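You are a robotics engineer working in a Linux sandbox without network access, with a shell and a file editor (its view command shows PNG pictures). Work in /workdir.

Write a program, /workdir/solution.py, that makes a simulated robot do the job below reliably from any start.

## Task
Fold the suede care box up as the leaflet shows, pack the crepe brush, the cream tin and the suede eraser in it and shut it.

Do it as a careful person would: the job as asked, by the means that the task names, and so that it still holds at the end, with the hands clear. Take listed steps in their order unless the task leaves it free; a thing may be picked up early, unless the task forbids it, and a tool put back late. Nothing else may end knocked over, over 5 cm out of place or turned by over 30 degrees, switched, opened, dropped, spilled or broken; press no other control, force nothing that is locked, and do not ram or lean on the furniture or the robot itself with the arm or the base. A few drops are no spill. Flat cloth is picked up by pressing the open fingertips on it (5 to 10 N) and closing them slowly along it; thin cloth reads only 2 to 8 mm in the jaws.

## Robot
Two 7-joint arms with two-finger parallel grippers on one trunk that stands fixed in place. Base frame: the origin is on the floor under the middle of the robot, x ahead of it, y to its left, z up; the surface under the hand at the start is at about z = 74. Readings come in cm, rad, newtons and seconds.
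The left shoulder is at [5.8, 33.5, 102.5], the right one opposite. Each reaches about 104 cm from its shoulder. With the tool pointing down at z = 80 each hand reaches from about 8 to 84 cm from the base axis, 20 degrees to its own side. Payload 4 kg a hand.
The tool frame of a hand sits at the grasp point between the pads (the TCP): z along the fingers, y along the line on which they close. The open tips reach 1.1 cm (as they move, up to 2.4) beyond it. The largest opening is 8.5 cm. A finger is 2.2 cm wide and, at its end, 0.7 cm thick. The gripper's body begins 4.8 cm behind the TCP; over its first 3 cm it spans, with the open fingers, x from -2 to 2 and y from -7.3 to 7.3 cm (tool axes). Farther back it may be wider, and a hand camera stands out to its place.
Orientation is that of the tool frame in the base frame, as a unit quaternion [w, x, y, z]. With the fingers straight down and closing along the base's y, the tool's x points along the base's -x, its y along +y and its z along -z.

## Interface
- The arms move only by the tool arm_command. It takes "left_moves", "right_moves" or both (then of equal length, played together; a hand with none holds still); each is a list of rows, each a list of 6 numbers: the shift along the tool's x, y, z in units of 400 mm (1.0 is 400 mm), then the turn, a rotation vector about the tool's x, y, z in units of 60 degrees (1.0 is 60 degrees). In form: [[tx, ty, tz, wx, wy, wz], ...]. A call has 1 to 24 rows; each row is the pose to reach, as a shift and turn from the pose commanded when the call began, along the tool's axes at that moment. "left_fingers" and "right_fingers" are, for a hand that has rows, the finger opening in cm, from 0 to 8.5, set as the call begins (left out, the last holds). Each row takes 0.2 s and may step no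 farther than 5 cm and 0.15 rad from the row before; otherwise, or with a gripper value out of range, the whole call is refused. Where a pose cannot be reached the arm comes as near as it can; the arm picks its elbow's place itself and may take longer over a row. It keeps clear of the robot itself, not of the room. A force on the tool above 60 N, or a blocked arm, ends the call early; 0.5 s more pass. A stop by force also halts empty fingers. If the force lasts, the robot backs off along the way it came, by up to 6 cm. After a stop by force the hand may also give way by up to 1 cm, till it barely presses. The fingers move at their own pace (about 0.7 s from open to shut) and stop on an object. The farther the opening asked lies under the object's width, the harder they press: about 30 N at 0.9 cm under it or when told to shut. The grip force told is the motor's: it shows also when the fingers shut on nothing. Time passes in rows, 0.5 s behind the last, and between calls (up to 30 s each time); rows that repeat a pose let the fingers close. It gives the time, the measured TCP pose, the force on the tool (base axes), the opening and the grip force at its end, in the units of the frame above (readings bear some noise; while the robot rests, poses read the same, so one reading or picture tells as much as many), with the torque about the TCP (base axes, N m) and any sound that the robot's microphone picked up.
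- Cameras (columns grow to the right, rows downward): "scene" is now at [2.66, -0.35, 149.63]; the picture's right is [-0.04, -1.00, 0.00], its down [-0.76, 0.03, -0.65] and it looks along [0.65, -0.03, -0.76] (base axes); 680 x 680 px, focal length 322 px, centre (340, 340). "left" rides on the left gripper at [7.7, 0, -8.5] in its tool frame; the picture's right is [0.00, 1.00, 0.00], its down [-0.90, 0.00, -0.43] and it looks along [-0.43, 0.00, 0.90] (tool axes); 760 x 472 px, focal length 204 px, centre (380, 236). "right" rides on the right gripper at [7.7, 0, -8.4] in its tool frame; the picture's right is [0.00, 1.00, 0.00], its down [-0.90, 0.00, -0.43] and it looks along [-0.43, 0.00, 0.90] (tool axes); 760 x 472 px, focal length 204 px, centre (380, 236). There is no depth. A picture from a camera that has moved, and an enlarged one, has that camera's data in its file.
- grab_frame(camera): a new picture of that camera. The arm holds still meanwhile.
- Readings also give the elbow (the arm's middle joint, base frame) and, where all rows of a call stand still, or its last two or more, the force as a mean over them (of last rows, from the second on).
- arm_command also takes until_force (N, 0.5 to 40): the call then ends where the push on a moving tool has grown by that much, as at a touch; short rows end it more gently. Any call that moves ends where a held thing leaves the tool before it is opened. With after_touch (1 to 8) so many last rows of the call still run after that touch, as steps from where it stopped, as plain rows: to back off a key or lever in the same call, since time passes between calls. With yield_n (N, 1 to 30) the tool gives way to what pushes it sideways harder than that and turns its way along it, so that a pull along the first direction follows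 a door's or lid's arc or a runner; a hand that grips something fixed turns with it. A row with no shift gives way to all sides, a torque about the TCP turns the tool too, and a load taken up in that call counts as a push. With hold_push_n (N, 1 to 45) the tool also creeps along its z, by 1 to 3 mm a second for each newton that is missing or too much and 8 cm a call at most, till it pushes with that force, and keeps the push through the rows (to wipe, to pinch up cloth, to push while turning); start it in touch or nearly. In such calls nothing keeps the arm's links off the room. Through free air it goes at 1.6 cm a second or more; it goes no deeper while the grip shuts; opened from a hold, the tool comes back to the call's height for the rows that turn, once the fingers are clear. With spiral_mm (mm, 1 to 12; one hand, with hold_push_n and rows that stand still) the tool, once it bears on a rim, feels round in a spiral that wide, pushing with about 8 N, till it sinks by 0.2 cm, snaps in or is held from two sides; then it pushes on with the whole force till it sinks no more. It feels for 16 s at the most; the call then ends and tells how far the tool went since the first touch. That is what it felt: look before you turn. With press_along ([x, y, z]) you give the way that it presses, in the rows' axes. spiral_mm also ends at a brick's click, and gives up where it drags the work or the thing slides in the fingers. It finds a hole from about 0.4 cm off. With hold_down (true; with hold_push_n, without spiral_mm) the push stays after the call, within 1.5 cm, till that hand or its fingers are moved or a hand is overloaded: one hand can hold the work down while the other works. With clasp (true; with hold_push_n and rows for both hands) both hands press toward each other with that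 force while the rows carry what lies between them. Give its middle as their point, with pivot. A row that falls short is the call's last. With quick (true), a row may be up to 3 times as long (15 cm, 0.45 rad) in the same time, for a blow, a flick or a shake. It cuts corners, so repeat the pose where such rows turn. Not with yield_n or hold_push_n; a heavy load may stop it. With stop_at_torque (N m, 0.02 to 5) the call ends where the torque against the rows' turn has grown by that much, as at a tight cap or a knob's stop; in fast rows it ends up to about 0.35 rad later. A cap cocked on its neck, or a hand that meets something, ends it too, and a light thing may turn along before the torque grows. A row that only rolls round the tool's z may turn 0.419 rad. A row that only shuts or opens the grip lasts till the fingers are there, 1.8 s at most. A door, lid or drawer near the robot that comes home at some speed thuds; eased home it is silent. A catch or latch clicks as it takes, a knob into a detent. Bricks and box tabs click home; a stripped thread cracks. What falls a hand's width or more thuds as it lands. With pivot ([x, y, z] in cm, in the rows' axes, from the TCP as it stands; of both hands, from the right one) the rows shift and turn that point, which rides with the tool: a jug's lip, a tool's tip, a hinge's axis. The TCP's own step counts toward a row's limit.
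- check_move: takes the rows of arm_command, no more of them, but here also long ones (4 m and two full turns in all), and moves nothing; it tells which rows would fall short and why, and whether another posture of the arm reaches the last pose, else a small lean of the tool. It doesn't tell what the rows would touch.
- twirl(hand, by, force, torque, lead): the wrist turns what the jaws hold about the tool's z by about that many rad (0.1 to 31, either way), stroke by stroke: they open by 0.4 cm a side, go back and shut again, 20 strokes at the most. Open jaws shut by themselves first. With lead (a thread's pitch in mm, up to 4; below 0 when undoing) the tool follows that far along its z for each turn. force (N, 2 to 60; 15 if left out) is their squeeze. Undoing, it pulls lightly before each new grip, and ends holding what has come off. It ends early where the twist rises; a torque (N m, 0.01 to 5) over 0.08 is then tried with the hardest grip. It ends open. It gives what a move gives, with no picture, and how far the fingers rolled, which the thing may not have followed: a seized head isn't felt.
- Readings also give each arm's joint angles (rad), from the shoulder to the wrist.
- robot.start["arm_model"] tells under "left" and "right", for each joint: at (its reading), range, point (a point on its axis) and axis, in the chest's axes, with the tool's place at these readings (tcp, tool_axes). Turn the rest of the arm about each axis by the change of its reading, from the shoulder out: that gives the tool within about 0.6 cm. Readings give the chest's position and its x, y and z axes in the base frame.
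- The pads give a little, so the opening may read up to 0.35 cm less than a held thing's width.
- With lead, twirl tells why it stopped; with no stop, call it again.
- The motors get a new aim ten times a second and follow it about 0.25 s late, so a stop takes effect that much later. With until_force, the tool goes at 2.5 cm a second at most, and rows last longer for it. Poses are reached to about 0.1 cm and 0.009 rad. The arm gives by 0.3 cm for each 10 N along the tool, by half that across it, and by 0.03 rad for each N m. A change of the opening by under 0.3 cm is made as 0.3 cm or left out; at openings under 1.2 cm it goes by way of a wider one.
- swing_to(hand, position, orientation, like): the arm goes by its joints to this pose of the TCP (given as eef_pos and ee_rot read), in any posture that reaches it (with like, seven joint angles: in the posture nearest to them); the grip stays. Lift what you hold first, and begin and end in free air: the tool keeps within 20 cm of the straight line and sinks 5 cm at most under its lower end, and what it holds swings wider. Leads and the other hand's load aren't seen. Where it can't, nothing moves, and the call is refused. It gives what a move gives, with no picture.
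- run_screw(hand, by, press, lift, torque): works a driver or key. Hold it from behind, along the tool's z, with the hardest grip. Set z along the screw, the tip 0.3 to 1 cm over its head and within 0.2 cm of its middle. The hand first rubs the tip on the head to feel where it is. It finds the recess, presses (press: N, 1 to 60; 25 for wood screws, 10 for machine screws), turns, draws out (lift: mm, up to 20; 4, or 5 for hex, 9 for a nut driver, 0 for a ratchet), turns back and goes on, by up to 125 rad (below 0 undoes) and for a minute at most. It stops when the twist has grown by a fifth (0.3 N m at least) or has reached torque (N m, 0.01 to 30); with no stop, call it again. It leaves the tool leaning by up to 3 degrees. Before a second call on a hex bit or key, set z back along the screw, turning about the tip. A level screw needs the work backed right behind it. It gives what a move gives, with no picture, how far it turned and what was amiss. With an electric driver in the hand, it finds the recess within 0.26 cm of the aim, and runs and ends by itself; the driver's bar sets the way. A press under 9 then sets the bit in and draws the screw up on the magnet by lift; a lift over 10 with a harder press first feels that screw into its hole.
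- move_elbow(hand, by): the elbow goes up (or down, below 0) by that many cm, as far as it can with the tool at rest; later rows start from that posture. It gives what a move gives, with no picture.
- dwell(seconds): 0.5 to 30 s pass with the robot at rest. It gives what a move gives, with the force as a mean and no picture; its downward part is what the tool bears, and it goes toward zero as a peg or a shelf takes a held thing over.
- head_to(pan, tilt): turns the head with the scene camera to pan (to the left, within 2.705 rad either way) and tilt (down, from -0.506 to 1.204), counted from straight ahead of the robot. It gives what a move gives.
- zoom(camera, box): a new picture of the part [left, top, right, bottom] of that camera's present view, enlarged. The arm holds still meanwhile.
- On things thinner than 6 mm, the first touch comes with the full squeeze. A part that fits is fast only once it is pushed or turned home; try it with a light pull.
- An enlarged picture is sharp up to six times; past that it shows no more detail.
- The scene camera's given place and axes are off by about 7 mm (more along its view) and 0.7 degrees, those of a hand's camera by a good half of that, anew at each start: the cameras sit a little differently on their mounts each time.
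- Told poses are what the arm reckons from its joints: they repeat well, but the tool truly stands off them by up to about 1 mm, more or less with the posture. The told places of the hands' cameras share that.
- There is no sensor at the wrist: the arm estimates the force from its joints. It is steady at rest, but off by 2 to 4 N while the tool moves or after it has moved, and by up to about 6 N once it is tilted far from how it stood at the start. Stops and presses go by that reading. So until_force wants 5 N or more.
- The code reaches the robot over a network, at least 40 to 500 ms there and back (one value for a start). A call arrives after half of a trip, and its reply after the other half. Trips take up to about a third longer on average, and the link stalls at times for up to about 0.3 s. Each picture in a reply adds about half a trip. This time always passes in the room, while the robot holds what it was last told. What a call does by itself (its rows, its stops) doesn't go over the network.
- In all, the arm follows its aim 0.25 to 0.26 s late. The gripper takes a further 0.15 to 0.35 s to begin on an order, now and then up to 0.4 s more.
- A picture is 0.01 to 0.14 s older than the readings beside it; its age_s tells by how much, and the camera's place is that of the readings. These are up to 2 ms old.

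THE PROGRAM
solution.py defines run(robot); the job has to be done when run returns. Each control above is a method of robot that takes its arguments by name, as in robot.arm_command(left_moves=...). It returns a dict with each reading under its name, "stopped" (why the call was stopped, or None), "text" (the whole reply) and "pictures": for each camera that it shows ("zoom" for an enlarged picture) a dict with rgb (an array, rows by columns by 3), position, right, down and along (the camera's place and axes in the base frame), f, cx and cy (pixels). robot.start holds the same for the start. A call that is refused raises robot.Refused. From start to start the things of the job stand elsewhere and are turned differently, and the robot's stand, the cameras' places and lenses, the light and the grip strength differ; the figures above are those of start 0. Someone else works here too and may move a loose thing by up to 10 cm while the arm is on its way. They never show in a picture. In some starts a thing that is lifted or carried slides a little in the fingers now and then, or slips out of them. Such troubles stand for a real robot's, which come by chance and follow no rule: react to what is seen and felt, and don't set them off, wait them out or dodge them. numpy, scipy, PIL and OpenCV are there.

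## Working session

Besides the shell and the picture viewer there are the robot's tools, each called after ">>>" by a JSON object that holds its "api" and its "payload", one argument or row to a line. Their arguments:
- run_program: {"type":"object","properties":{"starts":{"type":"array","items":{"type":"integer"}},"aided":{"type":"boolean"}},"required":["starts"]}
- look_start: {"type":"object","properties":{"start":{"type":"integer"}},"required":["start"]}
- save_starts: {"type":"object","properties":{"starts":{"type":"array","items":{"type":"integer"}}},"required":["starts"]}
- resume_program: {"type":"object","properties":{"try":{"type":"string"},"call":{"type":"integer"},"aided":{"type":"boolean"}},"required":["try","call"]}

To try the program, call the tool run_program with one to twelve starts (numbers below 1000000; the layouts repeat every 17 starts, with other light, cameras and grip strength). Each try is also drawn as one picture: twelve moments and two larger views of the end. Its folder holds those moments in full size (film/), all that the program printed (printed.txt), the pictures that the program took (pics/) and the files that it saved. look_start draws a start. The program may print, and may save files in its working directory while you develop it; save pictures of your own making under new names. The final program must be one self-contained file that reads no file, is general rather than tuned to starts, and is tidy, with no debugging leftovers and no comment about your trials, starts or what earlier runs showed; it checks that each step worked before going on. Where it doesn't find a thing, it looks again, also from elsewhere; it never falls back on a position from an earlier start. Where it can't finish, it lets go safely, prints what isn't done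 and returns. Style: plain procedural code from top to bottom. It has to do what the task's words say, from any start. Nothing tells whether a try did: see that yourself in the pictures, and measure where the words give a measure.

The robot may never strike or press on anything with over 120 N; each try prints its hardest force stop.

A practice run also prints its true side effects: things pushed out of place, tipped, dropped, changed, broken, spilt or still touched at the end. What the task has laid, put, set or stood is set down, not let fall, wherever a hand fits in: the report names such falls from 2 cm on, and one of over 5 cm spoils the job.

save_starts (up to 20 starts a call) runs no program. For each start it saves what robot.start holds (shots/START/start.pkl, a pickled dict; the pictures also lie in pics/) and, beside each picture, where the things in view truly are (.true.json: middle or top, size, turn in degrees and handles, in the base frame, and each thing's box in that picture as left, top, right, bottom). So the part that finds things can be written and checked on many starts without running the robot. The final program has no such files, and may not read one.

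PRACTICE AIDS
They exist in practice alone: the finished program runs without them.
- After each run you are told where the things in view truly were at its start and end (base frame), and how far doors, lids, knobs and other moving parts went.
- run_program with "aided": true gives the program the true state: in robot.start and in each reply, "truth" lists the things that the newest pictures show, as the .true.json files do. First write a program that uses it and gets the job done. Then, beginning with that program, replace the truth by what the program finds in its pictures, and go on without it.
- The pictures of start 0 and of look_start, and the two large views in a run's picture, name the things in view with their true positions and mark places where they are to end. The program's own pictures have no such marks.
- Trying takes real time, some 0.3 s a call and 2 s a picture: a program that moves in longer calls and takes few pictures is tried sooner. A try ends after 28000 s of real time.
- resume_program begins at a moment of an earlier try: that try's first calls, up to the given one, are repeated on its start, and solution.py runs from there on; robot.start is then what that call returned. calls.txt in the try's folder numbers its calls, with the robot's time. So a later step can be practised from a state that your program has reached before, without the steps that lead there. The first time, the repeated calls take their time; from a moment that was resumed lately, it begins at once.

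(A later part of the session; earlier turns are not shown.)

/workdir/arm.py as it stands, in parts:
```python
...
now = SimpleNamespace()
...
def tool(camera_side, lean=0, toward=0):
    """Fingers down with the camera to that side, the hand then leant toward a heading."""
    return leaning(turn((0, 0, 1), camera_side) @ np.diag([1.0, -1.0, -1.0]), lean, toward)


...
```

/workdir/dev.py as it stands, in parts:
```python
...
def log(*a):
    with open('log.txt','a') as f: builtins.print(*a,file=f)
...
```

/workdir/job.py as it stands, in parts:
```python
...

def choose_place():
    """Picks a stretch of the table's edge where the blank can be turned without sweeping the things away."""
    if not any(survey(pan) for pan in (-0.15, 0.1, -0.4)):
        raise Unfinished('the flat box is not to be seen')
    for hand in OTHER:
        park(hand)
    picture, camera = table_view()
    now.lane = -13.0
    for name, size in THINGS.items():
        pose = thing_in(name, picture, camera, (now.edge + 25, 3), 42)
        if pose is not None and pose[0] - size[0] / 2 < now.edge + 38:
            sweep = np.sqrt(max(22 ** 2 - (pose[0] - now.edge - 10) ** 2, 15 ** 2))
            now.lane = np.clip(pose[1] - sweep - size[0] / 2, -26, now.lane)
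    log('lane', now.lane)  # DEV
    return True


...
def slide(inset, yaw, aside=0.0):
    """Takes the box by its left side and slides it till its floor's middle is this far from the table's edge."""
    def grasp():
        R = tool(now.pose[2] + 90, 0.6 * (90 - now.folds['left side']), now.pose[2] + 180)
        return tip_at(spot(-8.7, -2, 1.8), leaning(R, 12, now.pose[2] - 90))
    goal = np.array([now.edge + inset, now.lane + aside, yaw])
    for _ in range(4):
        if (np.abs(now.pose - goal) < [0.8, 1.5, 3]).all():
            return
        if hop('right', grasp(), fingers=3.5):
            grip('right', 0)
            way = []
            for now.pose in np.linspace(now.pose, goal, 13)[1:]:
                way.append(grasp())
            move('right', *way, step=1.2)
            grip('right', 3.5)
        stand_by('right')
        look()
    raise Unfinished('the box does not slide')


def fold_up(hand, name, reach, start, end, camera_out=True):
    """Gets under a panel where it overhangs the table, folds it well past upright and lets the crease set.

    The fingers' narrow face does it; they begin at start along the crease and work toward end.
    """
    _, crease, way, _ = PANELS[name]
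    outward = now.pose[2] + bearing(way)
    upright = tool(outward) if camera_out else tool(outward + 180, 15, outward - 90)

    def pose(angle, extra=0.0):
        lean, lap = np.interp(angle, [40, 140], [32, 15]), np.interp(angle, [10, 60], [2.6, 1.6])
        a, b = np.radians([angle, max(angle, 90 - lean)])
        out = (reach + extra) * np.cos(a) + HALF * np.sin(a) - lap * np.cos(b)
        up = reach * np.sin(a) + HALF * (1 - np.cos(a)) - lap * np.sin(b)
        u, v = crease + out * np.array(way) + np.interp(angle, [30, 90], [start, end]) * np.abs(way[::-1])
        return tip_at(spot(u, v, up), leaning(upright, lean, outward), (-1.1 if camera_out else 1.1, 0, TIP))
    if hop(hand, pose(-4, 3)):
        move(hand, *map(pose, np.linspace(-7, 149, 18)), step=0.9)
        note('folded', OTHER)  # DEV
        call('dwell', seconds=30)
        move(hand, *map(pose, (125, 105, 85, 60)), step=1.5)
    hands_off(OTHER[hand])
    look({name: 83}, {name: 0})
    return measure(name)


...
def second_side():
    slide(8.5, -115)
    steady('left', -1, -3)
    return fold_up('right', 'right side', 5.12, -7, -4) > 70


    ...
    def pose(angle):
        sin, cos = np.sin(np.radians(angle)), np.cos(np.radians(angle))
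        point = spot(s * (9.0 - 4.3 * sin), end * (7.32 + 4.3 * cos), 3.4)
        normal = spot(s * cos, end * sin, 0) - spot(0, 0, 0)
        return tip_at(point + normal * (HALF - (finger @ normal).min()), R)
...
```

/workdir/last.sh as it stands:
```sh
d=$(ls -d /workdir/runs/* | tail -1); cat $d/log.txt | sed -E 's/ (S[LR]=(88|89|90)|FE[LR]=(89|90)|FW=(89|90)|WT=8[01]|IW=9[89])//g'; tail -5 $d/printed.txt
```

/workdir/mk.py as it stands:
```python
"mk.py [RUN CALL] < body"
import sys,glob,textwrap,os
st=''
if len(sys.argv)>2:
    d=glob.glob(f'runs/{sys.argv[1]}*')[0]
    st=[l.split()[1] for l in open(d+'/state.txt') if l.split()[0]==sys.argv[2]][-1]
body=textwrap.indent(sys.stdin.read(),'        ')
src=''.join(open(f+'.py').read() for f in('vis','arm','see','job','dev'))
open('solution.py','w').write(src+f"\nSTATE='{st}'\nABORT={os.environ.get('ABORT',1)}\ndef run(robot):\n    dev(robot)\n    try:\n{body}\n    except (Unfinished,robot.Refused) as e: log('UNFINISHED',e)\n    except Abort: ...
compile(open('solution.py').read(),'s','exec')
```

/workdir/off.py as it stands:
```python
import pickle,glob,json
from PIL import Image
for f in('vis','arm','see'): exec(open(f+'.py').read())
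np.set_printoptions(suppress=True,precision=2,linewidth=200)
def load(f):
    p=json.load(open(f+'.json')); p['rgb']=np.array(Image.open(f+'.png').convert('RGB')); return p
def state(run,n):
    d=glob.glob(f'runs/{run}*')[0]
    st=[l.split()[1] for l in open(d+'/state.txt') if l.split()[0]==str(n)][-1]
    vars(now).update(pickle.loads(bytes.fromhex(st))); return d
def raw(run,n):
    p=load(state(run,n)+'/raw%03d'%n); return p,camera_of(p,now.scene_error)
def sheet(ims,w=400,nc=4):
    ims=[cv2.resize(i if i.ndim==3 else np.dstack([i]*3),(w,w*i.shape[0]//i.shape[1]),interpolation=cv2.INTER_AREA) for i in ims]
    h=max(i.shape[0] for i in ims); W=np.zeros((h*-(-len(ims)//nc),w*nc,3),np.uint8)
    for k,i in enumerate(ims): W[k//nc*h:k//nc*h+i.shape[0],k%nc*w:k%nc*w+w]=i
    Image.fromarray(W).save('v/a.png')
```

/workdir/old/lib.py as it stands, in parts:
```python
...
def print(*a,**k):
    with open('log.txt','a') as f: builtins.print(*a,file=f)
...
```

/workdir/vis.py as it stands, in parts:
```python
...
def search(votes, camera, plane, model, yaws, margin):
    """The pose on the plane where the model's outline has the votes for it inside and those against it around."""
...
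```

>>> {"api": "run_program", "payload": {
  "starts": [3],
  "aided": true
}}

```text
start 3: the program ran to its end; ended at 214 s after 89 calls; force stops 0; side effects: none; picture: runs/037_start3/film.png
truly, at the start (base frame, cm): suede care box middle [63.2, -21.4, 74.1], turned 168.0 degrees; crepe brush middle [49.4, 13.2, 75.3], turned -159.0 degrees; suede care box inside top [63.2, -21.5, 74.3], turned 168.0 degrees; cream tin middle [62.3, 4.0, 75.1], turned 90.0 degrees; suede eraser middle [51.6, 1.5, 74.9], turned -59.0 degrees; suede care box lid middle [59.1, -40.8, 74.1], turned to 0.0 degrees (shut 90.0, open 0.0); suede care box right lid wing middle [49.1, -39.0, 74.1], turned to 0.0 degrees (shut 90.0, open 0.0); suede care box back wall middle [61.1, -31.4, 74.1], turned to -0.0 degrees (shut 90.0, open 0.0); suede care box right back ear middle [50.2, -29.0, 74.1], turned to 0.0 degrees (shut 90.0, open 0.0); suede care box lid flap middle [57.1, -49.9, 74.1], turned to 0.0 degrees (shut 90.0, open 0.0); suede care box left lid wing middle [68.9, -43.3, 74.1], turned to 0.0 degrees (shut 90.0, open 0.0); suede care box left back ear middle [72.1, -33.7, 74.1], turned to 0.0 degrees (shut 90.0, open 0.0); suede care box right side middle [52.3, -19.0, 74.1], turned to -0.0 degrees (shut 90.0, open 0.0); suede care box left side middle [74.2, -23.7, 74.1], turned to -0.0 degrees (shut 90.0, open 0.0); suede care box front wall middle [65.4, -11.4, 74.1], turned to -0.0 degrees (shut 90.0, open 0.0); suede care box right front ear middle [54.4, -9.0, 74.1], turned to -0.0 degrees (shut 90.0, open 0.0)
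truly, at the end (base frame, cm): suede care box middle [47.7, -23.8, 74.2], turned 70.0 degrees; crepe brush middle [49.4, 13.2, 75.3], turned -159.0 degrees; suede care box inside top [47.5, -23.8, 74.3], turned 70.0 degrees; cream tin middle [62.3, 4.0, 75.1], turned 90.0 degrees; suede eraser middle [51.6, 1.5, 74.9], turned -59.0 degrees; suede care box right back ear middle [41.2, -11.9, 76.8], turned to -0.6 degrees (shut 90.0, open 0.0); suede care box left side middle [43.8, -34.4, 74.2], turned to 0.2 degrees (shut 90.0, open 0.0); suede care box left front ear middle [53.4, -37.9, 74.2], turned to 0.1 degrees (shut 90.0, open 0.0); suede care box right side middle [50.8, -15.4, 76.8], turned to 82.3 degrees (shut 90.0, open 0.0); suede care box right lid wing middle [32.2, -7.3, 73.9], turned to 0.0 degrees (shut 90.0, open 0.0); suede care box left back ear middle [34.3, -30.8, 74.2], turned to 0.1 degrees (shut 90.0, open 0.0); suede care box back wall middle [38.1, -20.3, 74.2], turned to -0.7 degrees (shut 90.0, open 0.0); suede care box lid middle [29.0, -17.0, 73.9], turned to -1.1 degrees (shut 90.0, open 0.0); suede care box right front ear middle [60.4, -18.9, 76.8], turned to -0.5 degrees (shut 90.0, open 0.0); suede care box front wall middle [57.3, -27.4, 74.2], turned to 0.1 degrees (shut 90.0, open 0.0); suede care box wall top middle [60.0, -28.3, 74.2], turned to 0.0 degrees (shut 90.0, open 0.0)
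truly, parts that move: suede care box lid turns from 90 (shut) to 0 (open) degrees: 0 at the start, -1.3 to 0 on the way, -1.1 at the end; suede care box right lid wing turns from 90 (shut) to 0 (open) degrees: 0 at the start, 0 to 0 on the way, 0 at the end; suede care box back wall turns from 90 (shut) to 0 (open) degrees: -0 at the start, -0.7 to -0 on the way, -0.7 at the end; suede care box right back ear turns from 90 (shut) to 0 (open) degrees: 0 at the start, -7.3 to 0 on the way, -0.6 at the end; suede care box lid flap turns from 90 (shut) to 0 (open) degrees: 0 at the start, 0 to 0 on the way, 0 at the end; suede care box left lid wing turns from 90 (shut) to 0 (open) degrees: 0 at the start, 0 to 0 on the way, 0 at the end; suede care box left back ear turns from 90 (shut) to 0 (open) degrees: 0 at the start, 0 to 0.1 on the way, 0.1 at the end; suede care box right side turns from 90 (shut) to 0 (open) degrees: -0 at the start, -0 to 138.1 on the way, 82.3 at the end
```

```bash
cd /workdir && cat > brief.py <<'E'
"brief.py [RUNPREFIX] [FROM] [TO]: log with unchanged truth angles left out"
import sys,glob,re
ds=sorted(glob.glob('runs/*')); a=sys.argv[1:]+[None]*3
d=ds[-1] if a[0] in(None,'-') else [x for x in ds if x[5:].startswith(a[0])][0]
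last={}; n=0
for l in open(d+'/log.txt'):
    def f(m):
        k,v=m.group(1),int(m.group(2))
        if abs(last.get(k,0)-v)<3: return ''
        last[k]=v; return m.group(0)
    l=re.sub(r' ([A-Z][A-Za-z]+)=(-?\d+)',f,l.rstrip()); l=re.sub(r'\. ?(?=[ \]])','',l); l=re.sub(r' +',' ',l).replace('[ ','[').replace('-0 ','0 ').replace(' o0.00','')
    m=re.search(r'\| err \[(\S+) (\S+) ?\] (\S+)',l)
    if m and abs(float(m[1]))<.25 and abs(float(m[2]))<.25 and abs(float(m[3]))<1.1: l=l.replace(m[0],'')
    m=re.match(r' ?[\[<](\d+)',l) or re.search(r'from call (\d+)',l)
    if m: n=int(m[1])
    if int(a[1] or 0)<=n<=int(a[2] or 9999): print(l)
print(''.join(open(d+'/printed.txt').readlines()[-5:]))
E
python3 brief.py
```

```text
## 0 find the box (from call 0)
[13] survey 1.77 0.99 1.00 E37.9 [63.18 -21.45 -11.67]: 
[16] crepe brush 1.83 [48.9 12.8 21] rel[-20.9 30.7] err [-0.5 -0.4] 0 z75.3 tilt0
[16] cream tin 1.93 [62 3.8 108] rel[-6.3 24.5] err [-0.3 -0.2] 18 z75.1 tilt0
[16] suede eraser 1.71 [51.4 1.2 120] rel[-16.1 19.8] err [-0.2 -0.3] -1 z74.9 tilt0
lane -23.419806628973934
## 1 fold the first side up (from call 16)
[17] look 1.00 d[0 0 0] : 
[26] look 1.00 d[1.4 0.2 1.5] : 
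[33] look 1.00 d[-0.5 -0.2 0.2] : 
[37] look 1.00 d[0 0 0.1] : 
[43] folded: SL=137 FEL=-3 BEL=-3 | err [0.2 0.1] -1.1 | l [-7.1 3.7 2.2] F[-5 2 7] | r [1 -1.3 0.8] F[1 4 19]
[49] look 0.99 d[0.2 -0.2 -1.5] ls=84: 
 left side 82 (0.34/0.014)
## 2 fold the second side up (from call 49)
[59] look 1.00 d[1.4 -0.6 7.1] : SL=82 
[69] look 1.00 d[1.4 -0.7 7.1] : 
[79] look 1.00 d[1.3 -0.6 6.3] : 
[89] look 1.00 d[1.3 -0.6 5.2] : 
UNFINISHED the box does not slide
```

```bash
cd /workdir && ls runs/037_start3/film | tail -4; python3 - <<'E'
exec(open('off.py').read())
fs=sorted(glob.glob('runs/037_start3/film/*'))
sheet([np.array(Image.open(f).convert('RGB')) for f in ['runs/037_start3/s089_look.png',fs[-1]]],700,2)
E
```

```text
08_151s.png
09_178s.png
10_200s.png
11_214s.png
```

View /workdir/v/a.png

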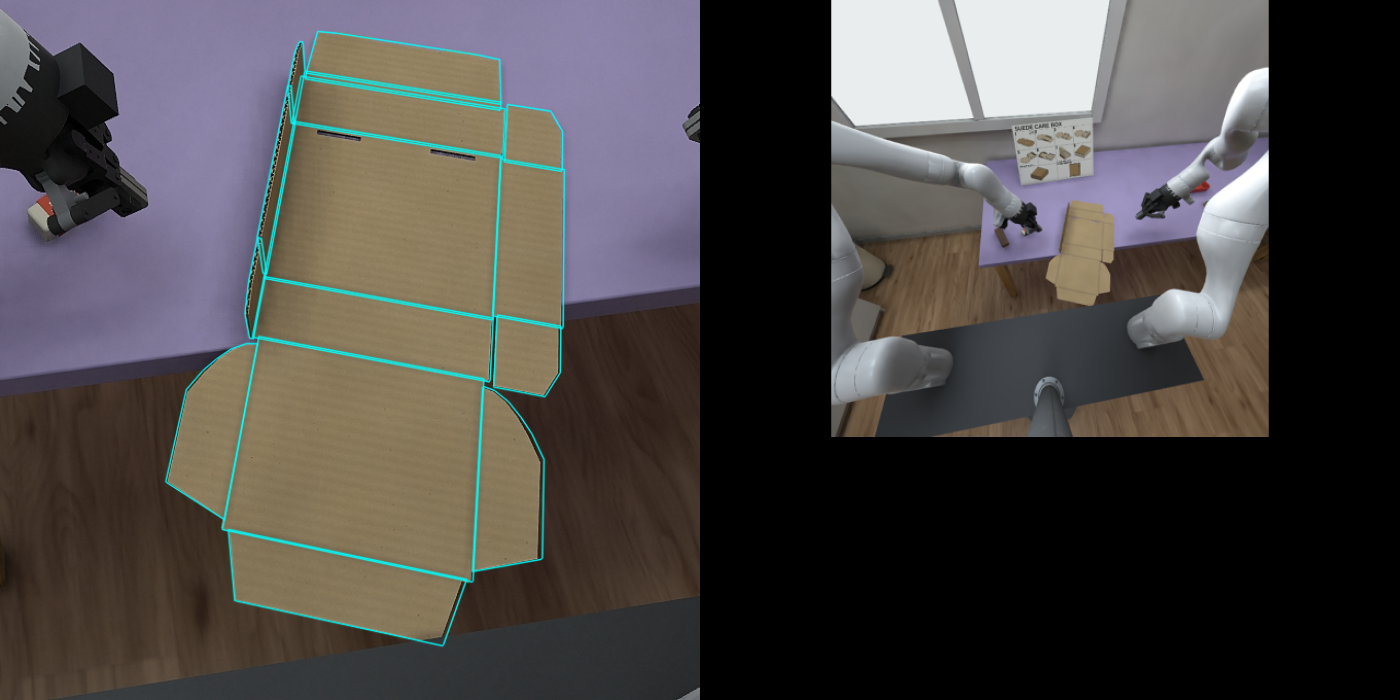

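```bash
cd /workdir && python3 - <<'E'
s=open('job.py').read()
s=s.replace("""            way = []
            for now.pose in np.linspace(now.pose, goal, 13)[1:]:
                way.append(grasp())
""","""            way, poses = [], np.linspace(now.pose, goal, 13)[1:]
            poses[:-1, 0] = np.maximum(poses[:-1, 0], TURNING_ROOM)
            for now.pose in poses:
                way.append(grasp())
""")
s=s.replace("def choose_place","TURNING_ROOM = 49.5  # with its floor's middle this far out, the blank turns clear of the robot's stand\n\n\ndef choose_place")
s=s.replace("now.lane = -13.0","now.lane = np.interp(now.edge, [38, 43], [-24, -14])")
s=s.replace("slide(8.5, -115)","slide(np.interp(now.edge, [38, 48], [10.2, 8.2]), -120)")
s=s.replace("upright = tool(outward) if camera_out else tool(outward + 180, 15, outward - 90)","upright = tool(outward, 5, now.pose[2] + 90) if camera_out else tool(outward + 180, 15, outward - 90)")
open('job.py','w').write(s)
E
echo 'now.lane=-24; steps(2)' | python3 mk.py 037 49
```

```text
(no output)
```

>>> {"api": "resume_program", "payload": {
  "try": "037_start3",
  "call": 49,
  "aided": true
}}

```text
start 3: the program ran to its end; ended at 225 s after 31 calls; force stops 0; side effects: care box is still touched; picture: runs/038_start3/film.png
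truly, at the start (base frame, cm): suede care box middle [63.2, -21.4, 74.1], turned 168.0 degrees; crepe brush middle [49.4, 13.2, 75.3], turned -159.0 degrees; suede care box inside top [63.2, -21.5, 74.3], turned 168.0 degrees; cream tin middle [62.3, 4.0, 75.1], turned 90.0 degrees; suede eraser middle [51.6, 1.5, 74.9], turned -59.0 degrees; suede care box lid middle [59.1, -40.8, 74.1], turned to 0.0 degrees (shut 90.0, open 0.0); suede care box right lid wing middle [49.1, -39.0, 74.1], turned to 0.0 degrees (shut 90.0, open 0.0); suede care box back wall middle [61.1, -31.4, 74.1], turned to -0.0 degrees (shut 90.0, open 0.0); suede care box right back ear middle [50.2, -29.0, 74.1], turned to 0.0 degrees (shut 90.0, open 0.0); suede care box lid flap middle [57.1, -49.9, 74.1], turned to 0.0 degrees (shut 90.0, open 0.0); suede care box left lid wing middle [68.9, -43.3, 74.1], turned to 0.0 degrees (shut 90.0, open 0.0); suede care box left back ear middle [72.1, -33.7, 74.1], turned to 0.0 degrees (shut 90.0, open 0.0); suede care box right side middle [52.3, -19.0, 74.1], turned to -0.0 degrees (shut 90.0, open 0.0); suede care box left side middle [74.2, -23.7, 74.1], turned to -0.0 degrees (shut 90.0, open 0.0); suede care box front wall middle [65.4, -11.4, 74.1], turned to -0.0 degrees (shut 90.0, open 0.0); suede care box right front ear middle [54.4, -9.0, 74.1], turned to -0.0 degrees (shut 90.0, open 0.0)
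truly, at the end (base frame, cm): suede care box middle [48.5, -24.3, 74.1], turned 59.0 degrees; crepe brush middle [49.4, 13.2, 75.3], turned -159.0 degrees; suede care box inside top [48.3, -24.2, 74.3], turned 59.0 degrees; cream tin middle [62.3, 4.0, 75.1], turned 90.0 degrees; suede eraser middle [51.6, 1.5, 74.9], turned -59.0 degrees; suede care box right side middle [53.0, -16.6, 76.7], turned to 82.2 degrees (shut 90.0, open 0.0); suede care box left back ear middle [35.2, -26.9, 76.7], turned to -0.2 degrees (shut 90.0, open 0.0); suede care box back wall middle [39.7, -19.1, 74.2], turned to 0.3 degrees (shut 90.0, open 0.0); suede care box front wall middle [57.3, -29.5, 74.2], turned to 0.0 degrees (shut 90.0, open 0.0); suede care box left side middle [43.9, -32.0, 76.7], turned to 83.5 degrees (shut 90.0, open 0.0); suede care box right back ear middle [44.3, -11.4, 76.7], turned to -0.6 degrees (shut 90.0, open 0.0); suede care box right front ear middle [61.9, -21.8, 76.7], turned to -0.5 degrees (shut 90.0, open 0.0); suede care box wall top middle [59.8, -31.0, 74.2], turned to 0.0 degrees (shut 90.0, open 0.0); suede care box left lid wing middle [25.9, -22.8, 74.1], turned to 0.0 degrees (shut 90.0, open 0.0); suede care box left front ear middle [52.8, -37.2, 76.7], turned to -0.1 degrees (shut 90.0, open 0.0); suede care box inner wall middle [62.2, -32.4, 74.2], turned to -0.0 degrees (shut 90.0, open 0.0)
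truly, parts that move: suede care box lid turns from 90 (shut) to 0 (open) degrees: 0 at the start, -0.7 to 0 on the way, -0.7 at the end; suede care box right lid wing turns from 90 (shut) to 0 (open) degrees: 0 at the start, 0 to 0.2 on the way, 0.2 at the end; suede care box back wall turns from 90 (shut) to 0 (open) degrees: -0 at the start, -0 to 0.3 on the way, 0.3 at the end; suede care box right back ear turns from 90 (shut) to 0 (open) degrees: 0 at the start, -7.3 to 0 on the way, -0.6 at the end; suede care box lid flap turns from 90 (shut) to 0 (open) degrees: 0 at the start, 0 to 0 on the way, -0 at the end; suede care box left lid wing turns from 90 (shut) to 0 (open) degrees: 0 at the start, 0 to 0 on the way, 0 at the end; suede care box left back ear turns from 90 (shut) to 0 (open) degrees: 0 at the start, -12.6 to 0.2 on the way, -0.2 at the end; suede care box right side turns from 90 (shut) to 0 (open) degrees: -0 at the start, -0 to 138.1 on the way, 82.2 at the end
```

```bash
cd /workdir && python3 brief.py
```

```text
## 2 fold the second side up (from call 49)
[60] look 1.00 d[0.1 -0.4 -0.4] : SL=82 
[65] look 0.98 d[0 -0.1 0.1] : 
[68] folded: SR=139 FER=-6 BER=-6  | l [-0.2 -2.5 0.8] F[-1 2 18] | r [7 -4 2.2] F[6 -2 10]
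[74] look 1.00 d[0.1 0.1 0.2] rs=85: SR=84 
 right side 85 (0.36/0.013)
## 3 turn the right back ear in (from call 74)
[78] look 1.00 d[0.1 -0.1 -0.1] : 
 <79> right hand out of reach, approached as far as the arm can: row 9 (row 9: joint 4 at its end (1 is at the shoulder); short by 1.3 cm and 0.017 rad)
[80] abort:  | l [-1.6 0.4 0.8] F[-2 -1 13] | r [12.2 -9.8 8.5] F[-1 -1 1]
```

```bash
cd /workdir && wc -l vis.py arm.py see.py job.py dev.py mk.py && cat vis.py
```

```text
  232 vis.py
  164 arm.py
  148 see.py
  388 job.py
   56 dev.py
   10 mk.py
  998 total
from types import SimpleNamespace

import cv2
import numpy as np
from scipy.optimize import least_squares
from scipy.spatial.transform import Rotation

TABLE = 74.0
HALF = 0.14          # half the card's thickness

# Length, width and height.
THINGS = {'crepe brush': (10.0, 3.4, 2.6), 'cream tin': (5.2, 5.2, 2.2), 'suede eraser': (5.8, 2.7, 1.9)}


def both_ways(half):
    """An outline from its one half, mirrored across the box's long axis."""
    return half + [(-u, v) for u, v in half[::-1]]


# Each panel: the panel it hangs on, a point of that crease, the way it points
# from there and its outline, all as the blank lies flat.
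PANELS = {
    'floor': (None, None, None, both_ways([(8.65, -7.67), (8.65, 7.67)])),
    'front': ('floor', (0, 7.67), (0, 1), both_ways([(8.8, 7.67), (8.8, 12.76)])),
    'top': ('front', (0, 12.76), (0, 1), both_ways([(8.4, 12.76), (8.4, 13.44)])),
    'inner': ('top', (0, 13.44), (0, 1), both_ways([(8.4, 13.44), (8.1, 18.3), (6.3, 18.45)])),
    'back': ('floor', (0, -7.67), (0, -1), both_ways([(8.65, -7.67), (8.65, -12.75)])),
    'lid': ('back', (0, -12.75), (0, -1), both_ways([(8.2, -12.75), (8.2, -27.07)])),
    'flap': ('lid', (0, -27.07), (0, -1), both_ways([(7.8, -27.07), (6.6, -31.33)])),
}
for side, s in (('left', -1), ('right', 1)):
    PANELS[side + ' side'] = ('floor', (8.65 * s, 0), (s, 0), [
        (u * s, v) for u in (8.65, 13.77) for v in (-7.32, 7.32)])
    PANELS[side + ' front ear'] = (side + ' side', (0, 7.32), (0, 1), [
        (u * s, v) for u, v in ((8.98, 7.32), (13.6, 7.32), (13.6, 11.3), (12.6, 13.3), (8.98, 13.3))])
    PANELS[side + ' back ear'] = (side + ' side', (0, -7.32), (0, -1), [
        (u * s, -v) for u, v in ((8.98, 7.32), (13.6, 7.32), (13.6, 11.1), (12.6, 13.1), (8.98, 13.1))])
    PANELS[side + ' wing'] = ('lid', (8.2 * s, 0), (s, 0), [
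        (u * s, -v) for u, v in ((8.2, 13.35), (9.0, 13.5), (10.0, 14.15), (10.9, 15.15), (11.7, 16.25),
                                 (12.55, 17.95), (12.55, 24.7), (8.2, 26.4))])

# Between which corners of its outline a kind of panel shows the card's flutes.
CUT_EDGE = {'side': [2, 3], 'ear': [1, 2], 'wing': [5, 6], 'flap': [2, 3]}
DBG = []  # DEV


def turn(axis, degrees):
    return cv2.Rodrigues(np.radians(degrees) * np.array(axis, float))[0]


def panel_corners(pose, folds):
    """The corners of each panel in the base frame, for a pose (x, y, yaw) and the creases' angles."""
    frames, corners = {}, {}
    for name, (parent, crease, way, outline) in PANELS.items():
        if parent is None:
            R, t = turn((0, 0, 1), pose[2]), np.array([pose[0], pose[1], TABLE + HALF])
        else:
            R0, t0 = frames[parent]
            R = R0 @ turn((way[1], -way[0], 0), folds.get(name, 0.0))
            t = t0 + (R0 - R) @ [*crease, 0]
        frames[name] = R, t
        corners[name] = np.array([(u, v, z) for u, v in outline for z in (-HALF, HALF)]) @ R.T + t
    return corners


def camera_of(picture, error=np.zeros(6)):
    """A picture's camera (place, axes, focal length, centre), corrected by the error of its mount."""
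    axes = np.array([picture['right'], picture['down'], picture['along']], float).T
    return (np.array(picture['position'], float) + axes @ error[:3], axes @ turn(error[3:], 1),
            float(picture['f']), np.array([picture['cx'], picture['cy']], float) - 0.5)


def project(camera, points):
    place, axes, f, centre = camera
    d = (np.asarray(points, float) - place) @ axes
    return centre + f * d[..., :2] / np.maximum(d[..., 2:], 1.0)


def on_level(camera, pixels, z):
    """Where the rays through these pixels meet the level z."""
    place, axes, f, centre = camera
    rays = np.insert((np.asarray(pixels, float) - centre) / f, 2, 1.0, axis=-1) @ axes.T
    return place + rays * ((z - place[2]) / rays[..., 2:])


def hues(picture):
    """Red and blue against green, as logarithms: light and shade leave these nearly alone."""
    log = np.log(cv2.GaussianBlur(np.asarray(picture['rgb'], np.float32), (0, 0), 0.8) + 4)
    return np.dstack([log[..., 0] - log[..., 1], log[..., 2] - log[..., 1]])


def hue_at(picture, camera, points):
    """The usual hue at those of the points that the picture shows."""
    hue = hues(picture)
    x, y = project(camera, points).round().astype(int).reshape(-1, 2).T
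    shown = (x >= 0) & (y >= 0) & (x < hue.shape[1]) & (y < hue.shape[0])
    return hue[y[shown], x[shown]]


def grid(x0, x1, y0, y1, step, z=TABLE):
    x, y = np.meshgrid(np.arange(x0, x1, step), np.arange(y0, y1, step))
    return np.dstack([x, y, np.full_like(x, z)])


def learn_hues(picture, camera, points):
    """The hues of the purple table and of the card, from a stretch that shows both."""
    hue = hue_at(picture, camera, points)
    blue = hue[:, 1]
    table = np.median(hue[blue > np.percentile(blue, 90) - 0.15], axis=0)
    brown = hue[(blue < table[1] - 0.45) & (np.abs(hue[:, 0] - table[0]) < 0.2)]
    return table, np.median(brown, axis=0) if len(brown) else table + [0.05, -0.7]


def spread(mask, pixels):
    size = 2 * max(int(round(pixels)), 1) + 1
    return cv2.dilate(mask.astype(np.uint8), cv2.getStructuringElement(cv2.MORPH_ELLIPSE, (size, size))) > 0


def table_and_card(picture, known):
    """The pixels that show the table and those that show card."""
    hue = hues(picture)
    table, card = known
    gap = table[1] - card[1]
    is_table = (hue[..., 1] > table[1] - 0.25 * gap) & (np.abs(hue[..., 0] - table[0]) < 0.12)
    is_card = (hue[..., 1] < card[1] + 0.25 * gap) & (np.abs(hue[..., 0] - card[0]) < 0.1)
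    return [cv2.medianBlur(m.astype(np.uint8), 5) > 0 for m in (is_table, is_card)]


def card_rim(picture, camera, known, pose, most=500):
    """Pixels on the line where card ends and the table shows."""
    is_table, is_card = table_and_card(picture, known)
    per_cm = camera[2] / np.linalg.norm(camera[0] - [pose[0], pose[1], TABLE])
    is_table = spread(~spread(~is_table, 0.25 * per_cm), 0.25 * per_cm)
    rim = spread(is_table, 1) & spread(~is_table, 1) & spread(is_card, 0.3 * per_cm + 3)
    y, x = np.nonzero(rim)
    return np.column_stack([x, y])[::len(x) // most + 1].astype(float), per_cm


def outside(camera, corners, pixels):
    """How many pixels each of these lies outside the picture of the panels (below 0: inside)."""
    best = np.full(len(pixels), 1e3)
    for points in corners.values():
        hull = cv2.convexHull(project(camera, points).astype(np.float32), returnPoints=False)[:, 0]
        a = project(camera, points[hull])
        along = np.roll(a, -1, axis=0) - a
        normal = np.column_stack([along[:, 1], -along[:, 0]]) / (np.hypot(*along.T)[:, None] + 1e-9)
        best = np.minimum(best, (pixels @ normal.T - (a * normal).sum(1)).max(1))
    return best


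def from_above(image, camera, points):
    x, y = np.moveaxis(project(camera, points).astype(np.float32), -1, 0)
    return cv2.remap(np.asarray(image, np.float32), np.ascontiguousarray(x), np.ascontiguousarray(y), cv2.INTER_LINEAR)


def filled(outlines, shape):
    mask = np.zeros(shape, np.uint8)
    for points in outlines:
        cv2.fillConvexPoly(mask, cv2.convexHull((16 * points).astype(np.int32)), 1, shift=4)
    return mask > 0


def search(votes, camera, plane, model, yaws, margin):
    """The pose on the plane where the model's outline has the votes for it inside and those against it around."""
    middle, step = plane.mean((0, 1)), plane[0, 1, 0] - plane[0, 0, 0]
    votes = from_above(votes, camera, plane)
    best = -np.inf, None
    for yaw in yaws:
        outlines = [(on_level(camera, project(camera, points), middle[2]) - middle)[:, :2] / step
                    for points in model((*middle[:2], yaw))]
        half = int(np.abs(np.vstack(outlines)).max() + margin / step) + 2
        inside = filled([points + half for points in outlines], [2 * half + 1] * 2)
        around = spread(inside, margin / step) & ~inside
        score = cv2.filter2D(votes, -1, inside / inside.sum() - around / around.sum(), borderType=cv2.BORDER_CONSTANT)
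        if score.max() > best[0]:
            best = score.max(), np.r_[plane.reshape(-1, 3)[score.argmax(), :2], yaw]
    return best


def search_box(picture, camera, known, plane, folds, yaws):
    is_table, is_card = table_and_card(picture, known)
    top = filled([np.argwhere(~spread(~is_table, 5))[:, ::-1]], is_table.shape)
    return search(1.0 * (is_card & top) - is_table, camera, plane,
                  lambda pose: panel_corners(pose, folds).values(), yaws, 2.0)


def thing_corners(name, pose):
    length, width, height = THINGS[name]
    if length == width:
        outline = [(np.cos(a), np.sin(a)) for a in np.arange(0, 6.28, 0.3)]
    else:
        outline = [(-1, -1), (-1, 1), (1, 1), (1, -1)]
    points = np.array([(u * length / 2, v * width / 2, z) for u, v in outline for z in (0.3, height - 0.1)])
    return points @ turn((0, 0, 1), pose[2]).T + [pose[0], pose[1], TABLE]


def thing_votes(name, picture, table, box):
    """Each pixel's say: most for the thing's own colours, against for the table and for the box's card."""
    red, blue = np.moveaxis(hues(picture) - table, -1, 0)
    is_table = (blue > -0.14) & (np.abs(red) < 0.12)
    light = np.log(cv2.GaussianBlur(np.asarray(picture['rgb'], np.float32)[..., 1], (0, 0), 0.8) + 4)
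    light -= np.percentile(light[is_table], 70)
    own = {'crepe brush': (red > 0.07) & (red < 0.28) & (light < -0.35),
           'cream tin': red < -0.15,
           'suede eraser': (red > 0.28) | ((light > 0.15) & (red > -0.06))}[name]
    is_card = box & (blue < -0.45) & (red > -0.06) & (red < 0.25)
    return np.where(is_table | is_card, -1.0, 0.5 + 0.7 * own)


def settle(misses, start, priors):
    """Least squares that cares less and less for outliers; priors are each unknown's expected change."""
    x = start = np.array(start, float)
    for width in (1.0, 0.3, 0.1):
        def residuals(x):
            m = misses(x) / width
            return np.r_[np.sign(m) * np.sqrt(np.log1p(m * m)), (x - start) / priors]
        x = least_squares(residuals, x, max_nfev=15).x
    return x


def cut_angle(picture, camera, pose, folds, name):
    """A crease's angle, told by the dark flutes in its panel's cut edge; 0 if no such edge stands up."""
    per_cm = camera[2] / np.linalg.norm(camera[0] - [pose[0], pose[1], TABLE])
    light = np.log(np.asarray(picture['rgb'], np.float32)[..., 1] + 4)
    flutes = cv2.morphologyEx(light, cv2.MORPH_BLACKHAT, np.ones([2 * round(0.2 * per_cm) + 1] * 2))
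    flutes = cv2.GaussianBlur(np.minimum(flutes, 0.8), (0, 0), 0.12 * per_cm)
    angles, scores = np.arange(20, 116), []
    for angle in angles:
        ends = panel_corners(pose, {**folds, name: angle})[name].reshape(-1, 2, 3).mean(1)[CUT_EDGE[name.split()[-1]]]
        scores.append(np.sqrt(from_above(flutes, camera, np.linspace(*ends, 30)[None])).mean() ** 2)
    DBG.append((max(scores), np.median(flutes)))  # DEV
    return float(angles[np.argmax(scores)]) if max(scores) > np.median(flutes) + 0.08 else 0.0
```

```bash
cd /workdir && cat arm.py && cat see.py
```

```text
# ---------------------------------------------------------------- moving the hands

TIP = 2.4            # from the TCP to the ends of the shut fingers
OTHER = {'left': 'right', 'right': 'left'}
OUTWARD = {'left': 90, 'right': -90}
ELBOW_OUT = [0.0, 0.5, -0.6, 1.5, 0.2, 1.2, -1.5]

now = SimpleNamespace()


class Unfinished(Exception):
    pass


def call(control, **arguments):
    reply = getattr(now.robot, control)(**arguments)
    now.reading.update(reply)
    now.clicks += sum(line.count('click') for line in reply['text'].split('\n') if line.startswith('heard'))
    return reply


def measured(hand):
    w, x, y, z = now.reading[hand + '_ee_rot']
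    return np.array(now.reading[hand + '_eef_pos'], float), Rotation.from_quat([x, y, z, w]).as_matrix()


def force(hand):
    return np.array(now.reading[hand + '_contact_force'], float)


def heading(degrees):
    return turn((0, 0, 1), degrees)[:, 0]


def bearing(vector):
    return np.degrees(np.arctan2(vector[1], vector[0]))


def leaning(R, lean, toward):
    return turn(heading(toward + 90), lean) @ R


def tool(camera_side, lean=0, toward=0):
    """Fingers down with the camera to that side, the hand then leant toward a heading."""
    return leaning(turn((0, 0, 1), camera_side) @ np.diag([1.0, -1.0, -1.0]), lean, toward)


def spot(u, v, z):
    """A point given across the box, along it and over the table."""
    return np.array([now.pose[0], now.pose[1], TABLE]) + turn((0, 0, 1), now.pose[2]) @ [u, v, z]


def in_box_axes(points):
    return (points - spot(0, 0, 0)) @ turn((0, 0, 1), now.pose[2])


def tip_at(point, R, part=(0, 0, TIP)):
    """The pose that brings this part of the fingers to the point."""
    return point - R @ np.array(part, float), R


def shifted(hand, by):
    return now.aim[hand][0] + by, now.aim[hand][1]


def rows_for(hand, poses):
    p0, R0 = now.aim[hand]
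    return [[*(R0.T @ (p - p0) / 40), *(Rotation.from_matrix(R0.T @ R).as_rotvec() * 3 / np.pi)] for p, R in poses]


def move_both(ways, step=3.0, fingers=None, **options):
    """Takes each hand through its poses, in step with the other. False if the robot ended it early."""
    dense = {hand: [now.aim[hand]] for hand in ways}
    for goals in zip(*ways.values()):
        legs = [(d, *d[-1], p - d[-1][0], Rotation.from_matrix(R @ d[-1][1].T).as_rotvec())
                for d, (p, R) in zip(dense.values(), goals)]
        count = 1 + int(max(max(np.linalg.norm(leg[3]) / step, np.linalg.norm(leg[4]) / 0.14) for leg in legs))
        for d, p, R, shift, twist in legs:
            d += [(p + shift * k, turn(twist, np.degrees(k)) @ R) for k in np.arange(1, count + 1) / count]
    for first in range(1, max(map(len, dense.values())), 24):
        arguments = {hand + '_moves': rows_for(hand, d[first:first + 24]) for hand, d in dense.items()}
        if fingers is not None and first == 1:
            arguments.update({hand + '_fingers': float(fingers) for hand in ways})
        reply = call('arm_command', **arguments, **options)
        if reply['stopped'] or 'out of reach' in reply['text']:
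            for hand in OTHER if 'now the measured' in reply['text'] else ways:
                now.aim[hand] = measured(hand)
            return False
        for hand, d in dense.items():
            now.aim[hand] = d[first:first + 24][-1]
    return True


def move(hand, *poses, **options):
    return move_both({hand: poses}, **options)


def grip(hand, opening):
    move(hand, now.aim[hand], fingers=opening)
    return now.reading[hand + '_opening']


def at_height(pose, z):
    """The same pose with the fingertips at least z over the table."""
    return np.r_[pose[0][:2], max(pose[0][2], TABLE + z + TIP)], pose[1]


def hop(hand, pose, over=8.0, fingers=0.0):
    """Up, across and down to a pose; on a long turn the hand's camera goes round by the far side."""
    start, end = at_height(now.aim[hand], over), at_height(pose, over)
    sides = [bearing(R[:, 0]) for _, R in (start, end)]
    across = [((start[0] + end[0]) / 2, tool(np.mean(sides)))] * int(np.ptp(sides) > 150) + [end, end]
    if abs(now.reading[hand + '_opening'] - fingers) > 0.3:
        return move(hand, start) and move(hand, *across, fingers=fingers) and move(hand, pose, step=2)
    return move(hand, start, start, *across, pose)


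def park(hand):
    """Takes the arm out to its side, out of the head's view."""
    place, R = np.array([34, 0, TABLE + 26]) + 52 * heading(OUTWARD[hand]), tool(OUTWARD[hand])
    if np.linalg.norm(now.aim[hand][0] - place) < 1:
        return
    move(hand, at_height(now.aim[hand], 18))
    x, y, z, w = Rotation.from_matrix(R).as_quat().tolist()
    try:
        call('swing_to', hand=hand, position=place.tolist(), orientation=[w, x, y, z], like=ELBOW_OUT)
        now.aim[hand] = measured(hand)
    except now.robot.Refused:
        log('swing refused')  # DEV
        hop(hand, (place, R))


def slanted(hand, lean=30):
    """The hand leant to its own side, where it leaves room for the other and for the view."""
    return tool(OUTWARD[hand], lean, OUTWARD[hand])


def stand_by(hand, over=8.0):
    point = np.array([now.edge + 6, now.pose[1], TABLE + max(over, 12)]) + 20 * heading(OUTWARD[hand])
    hop(hand, tip_at(point, slanted(hand)), over)


def press(hand, pose, push, over=8.0):
    """Presses down with the fingertips about where this pose has them, without pushing sideways."""
    hop(hand, (pose[0] + [0, 0, 1.2], pose[1]), over)
    free = force(hand)
    move(hand, shifted(hand, [0, 0, -1.2 - push / 20]), step=0.5)
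    for _ in range(4):
        felt = force(hand) - free
        if abs(felt[2] - push) < 3 and np.hypot(*felt[:2]) < 3:
            break
        move(hand, shifted(hand, [*(0.05 * felt[:2]), np.clip(0.06 * (felt[2] - push), -0.8, 0.8)]), step=0.5)


def hold(hand, u, v, push=20.0, over=8.0):
    press(hand, tip_at(spot(u, v, 2 * HALF), slanted(hand), (1.1, 0, TIP)), push, over)


def let_up(hand):
    p, R = measured(hand)[0], now.aim[hand][1]
    if not move(hand, (p + [0, 0, 0.1], R), (p + [0, 0, 1], R), step=0.5):
        move(hand, (p + [0, 0, 1], R))


# ---------------------------------------------------------------- looking

def scene_view(points):
    """An enlarged picture from the head that takes in these points, and its camera."""
    pixels = project(camera_of(now.wide, now.scene_error), points)
    middle, half = (pixels.max(0) + pixels.min(0)) / 2, np.ptp(pixels, axis=0).max() / 2 + 10
    size = now.wide['rgb'].shape[0]
    box = np.clip(np.r_[middle - half, middle + half], 0, size - 1).astype(int).tolist()
    picture = call('zoom', camera='scene', box=box)['pictures']['zoom']
    return picture, camera_of(picture, now.scene_error)


def box_view():
    return scene_view(np.vstack(list(panel_corners(now.pose, now.folds).values())))


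def survey(pan):
    """Finds the blank, and with it how the cameras really sit, and the table's edge."""
    for hand in OTHER:
        park(hand)
    call('head_to', pan=pan, tilt=0.93)
    now.wide = call('grab_frame', camera='scene')['pictures']['scene']
    now.scene_error, now.folds = np.zeros(6), {}
    now.hues = learn_hues(now.wide, camera_of(now.wide), grid(50, 82, -55, 15, 0.5))
    match, now.pose = search_box(now.wide, camera_of(now.wide), now.hues, grid(15, 115, -75, 45, 1.0), {},
                                 range(-180, 180, 3))
    if match < 1.1:
        return False
    close, camera = box_view()

    middle, views = spot(0, -6, 17), []
    for side, lean, toward in ((-90, 18, 125), (0, 25, 180), (90, 18, -125)):
        move('right', (middle + 7 * heading(toward), tool(side, lean, toward)), step=4.5)
        views.append(call('grab_frame', camera='right')['pictures']['right'])
    known = learn_hues(views[1], camera_of(views[1]), grid(-15, 18, -30, 30, 0.5) + [*middle[:2], 0])
    rims = [card_rim(view, camera_of(view), known, now.pose) for view in views]

    def hand_misses(x):
        corners = panel_corners(x[:3], {})
        return np.concatenate([outside(camera_of(view, x[3:9]), corners, rim) / per_cm - x[9]
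                               for view, (rim, per_cm) in zip(views, rims)])
    by_hand = settle(hand_misses, np.r_[now.pose, np.zeros(7)], [9] * 3 + [0.4] * 6 + [0.1])
    now.pose = by_hand[:3]

    rim, per_cm = card_rim(close, camera, now.hues, now.pose)
    corners = panel_corners(now.pose, {})

    def head_misses(x):
        return outside(camera_of(close, x[:6]), corners, rim) / per_cm - x[6]
    by_head = settle(head_misses, np.zeros(7), [0.4] * 6 + [0.1])
    now.scene_error = by_head[:6]

    plane = grid(20, 70, -45, 15, 0.2, TABLE - 3)
    shown = from_above(table_and_card(now.wide, now.hues)[0], camera_of(now.wide, now.scene_error), plane) > 0.5
    now.edge = float(np.median(plane[0, (~spread(~shown, 3)).argmax(1), 0])) - 0.9
    note(f'survey {match:.2f} {agreement(hand_misses(by_hand)):.2f} {agreement(head_misses(by_head)):.2f} E{now.edge:.1f} {now.pose}')  # DEV
    return agreement(hand_misses(by_hand)) > 0.5 and agreement(head_misses(by_head)) > 0.7 and max(abs(by_head)) < 2.5


def agreement(misses):
    """The share of the card's rim near the model that lies on the model's outline."""
    return (np.abs(misses) < 0.3).sum() / max((misses < 6).sum(), 150)


def fit_box(guess):
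    picture, camera = now.view
    rim, per_cm = card_rim(picture, camera, now.hues, now.pose)
    rim = rim[on_level(camera, rim, TABLE)[:, 0] > now.edge + 0.5]

    def misses(x):
        return outside(camera, panel_corners(x[:3], {**now.folds, **dict(zip(guess, x[3:]))}), rim) / per_cm
    x = settle(misses, [*now.pose, *guess.values()], [2, 2, 4] + [5] * len(guess))
    return agreement(misses(x)), x[:3], dict(zip(guess, x[3:]))


def look(*guesses):
    """Brings the box's pose up to date, and the creases by the guess that fits best. False if the box had moved."""
    expected = now.pose
    for attempt in range(3):
        now.view = box_view()
        share, pose, folds = max(map(fit_box, guesses or [{}]), key=lambda fit: fit[0])
        seen(share, pose, folds)  # DEV
        if share > 0.7 - 0.1 * attempt:
            now.pose = pose
            now.folds.update(folds)
            return attempt == 0 and np.linalg.norm((pose - expected) * [1, 1, 0.25]) < 1.5
        for hand in OTHER:
            let_up(hand)
            park(hand)
        plane = grid(-45, 45, -45, 45, 1.0) + [*expected[:2], 0]
        picture, camera = scene_view(plane.reshape(-1, 3))
        now.pose = max((search_box(picture, camera, now.hues, plane, {**now.folds, **guess}, range(-180, 180, 3))
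                        for guess in guesses or [{}]), key=lambda found: found[0])[1]
    raise Unfinished('the box is not to be seen')


def measure(*names):
    """Reads these creases' angles off the last look, and gives the last."""
    for name in names:
        now.folds[name] = cut_angle(*now.view, now.pose, now.folds, name)
        log(f'      {name} {now.folds[name]:.0f} ({DBG[-1][0]:.2f}/{DBG[-1][1]:.3f})')  # DEV
    return now.folds[names[-1]]


def thing_in(name, picture, camera, middle, span):
    """The pose of a thing that lies within span of a place, or None if the picture shows none."""
    def around(place, span, step):
        return grid(-span, span + step, -span, span + step, step, TABLE + THINGS[name][2] / 2) + [*place[:2], 0]

    def model(pose):
        return [thing_corners(name, pose)]
    table, _ = learn_hues(picture, camera, around(middle, max(span, 20), 0.5))
    box = filled([project(camera, points) for points in panel_corners(now.pose, now.folds).values()],
                 picture['rgb'].shape[:2])
    votes = thing_votes(name, picture, table, box)
    _, pose = search(votes, camera, around(middle, span, 0.3), model, range(0, 180, 15), 0.9)
    score, pose = search(votes, camera, around(pose, 9, 0.1), model, pose[2] + np.arange(-12, 13, 3), 0.7)
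    DBG.append((score, pose, votes)); thing_note(name, score, pose)  # DEV
    return pose if score > 1.4 else None


def table_view():
    return scene_view(grid(now.edge, now.edge + 52, now.pose[1] - 15, 46, 1.0).reshape(-1, 3))


def by_left_hand(name, middle, span):
    picture = call('grab_frame', camera='left')['pictures']['left']
    save(picture, 'hand%03d' % now.n)  # DEV
    return thing_in(name, picture, camera_of(picture), middle, span)


def find_thing(name):
    """Looks for a thing from the head, then from above with the left hand's camera."""
    park('left')
    look()
    picture, camera = table_view()
    save(picture, 'table%03d' % now.n)  # DEV
    pose = thing_in(name, picture, camera, (now.edge + 25, 3), 42)
    for u, v in ((0, 0), (12, 8), (0, 25), (15, 35)):
        if pose is not None:
            break
        hop('left', tip_at(spot(u, v, 24), tool(-40, 28, 140)), 24, fingers=8.5)
        pose = by_left_hand(name, spot(u, v, 0), 25)
    if pose is None:
        raise Unfinished(f'the {name} is not to be seen')
    return pose
```

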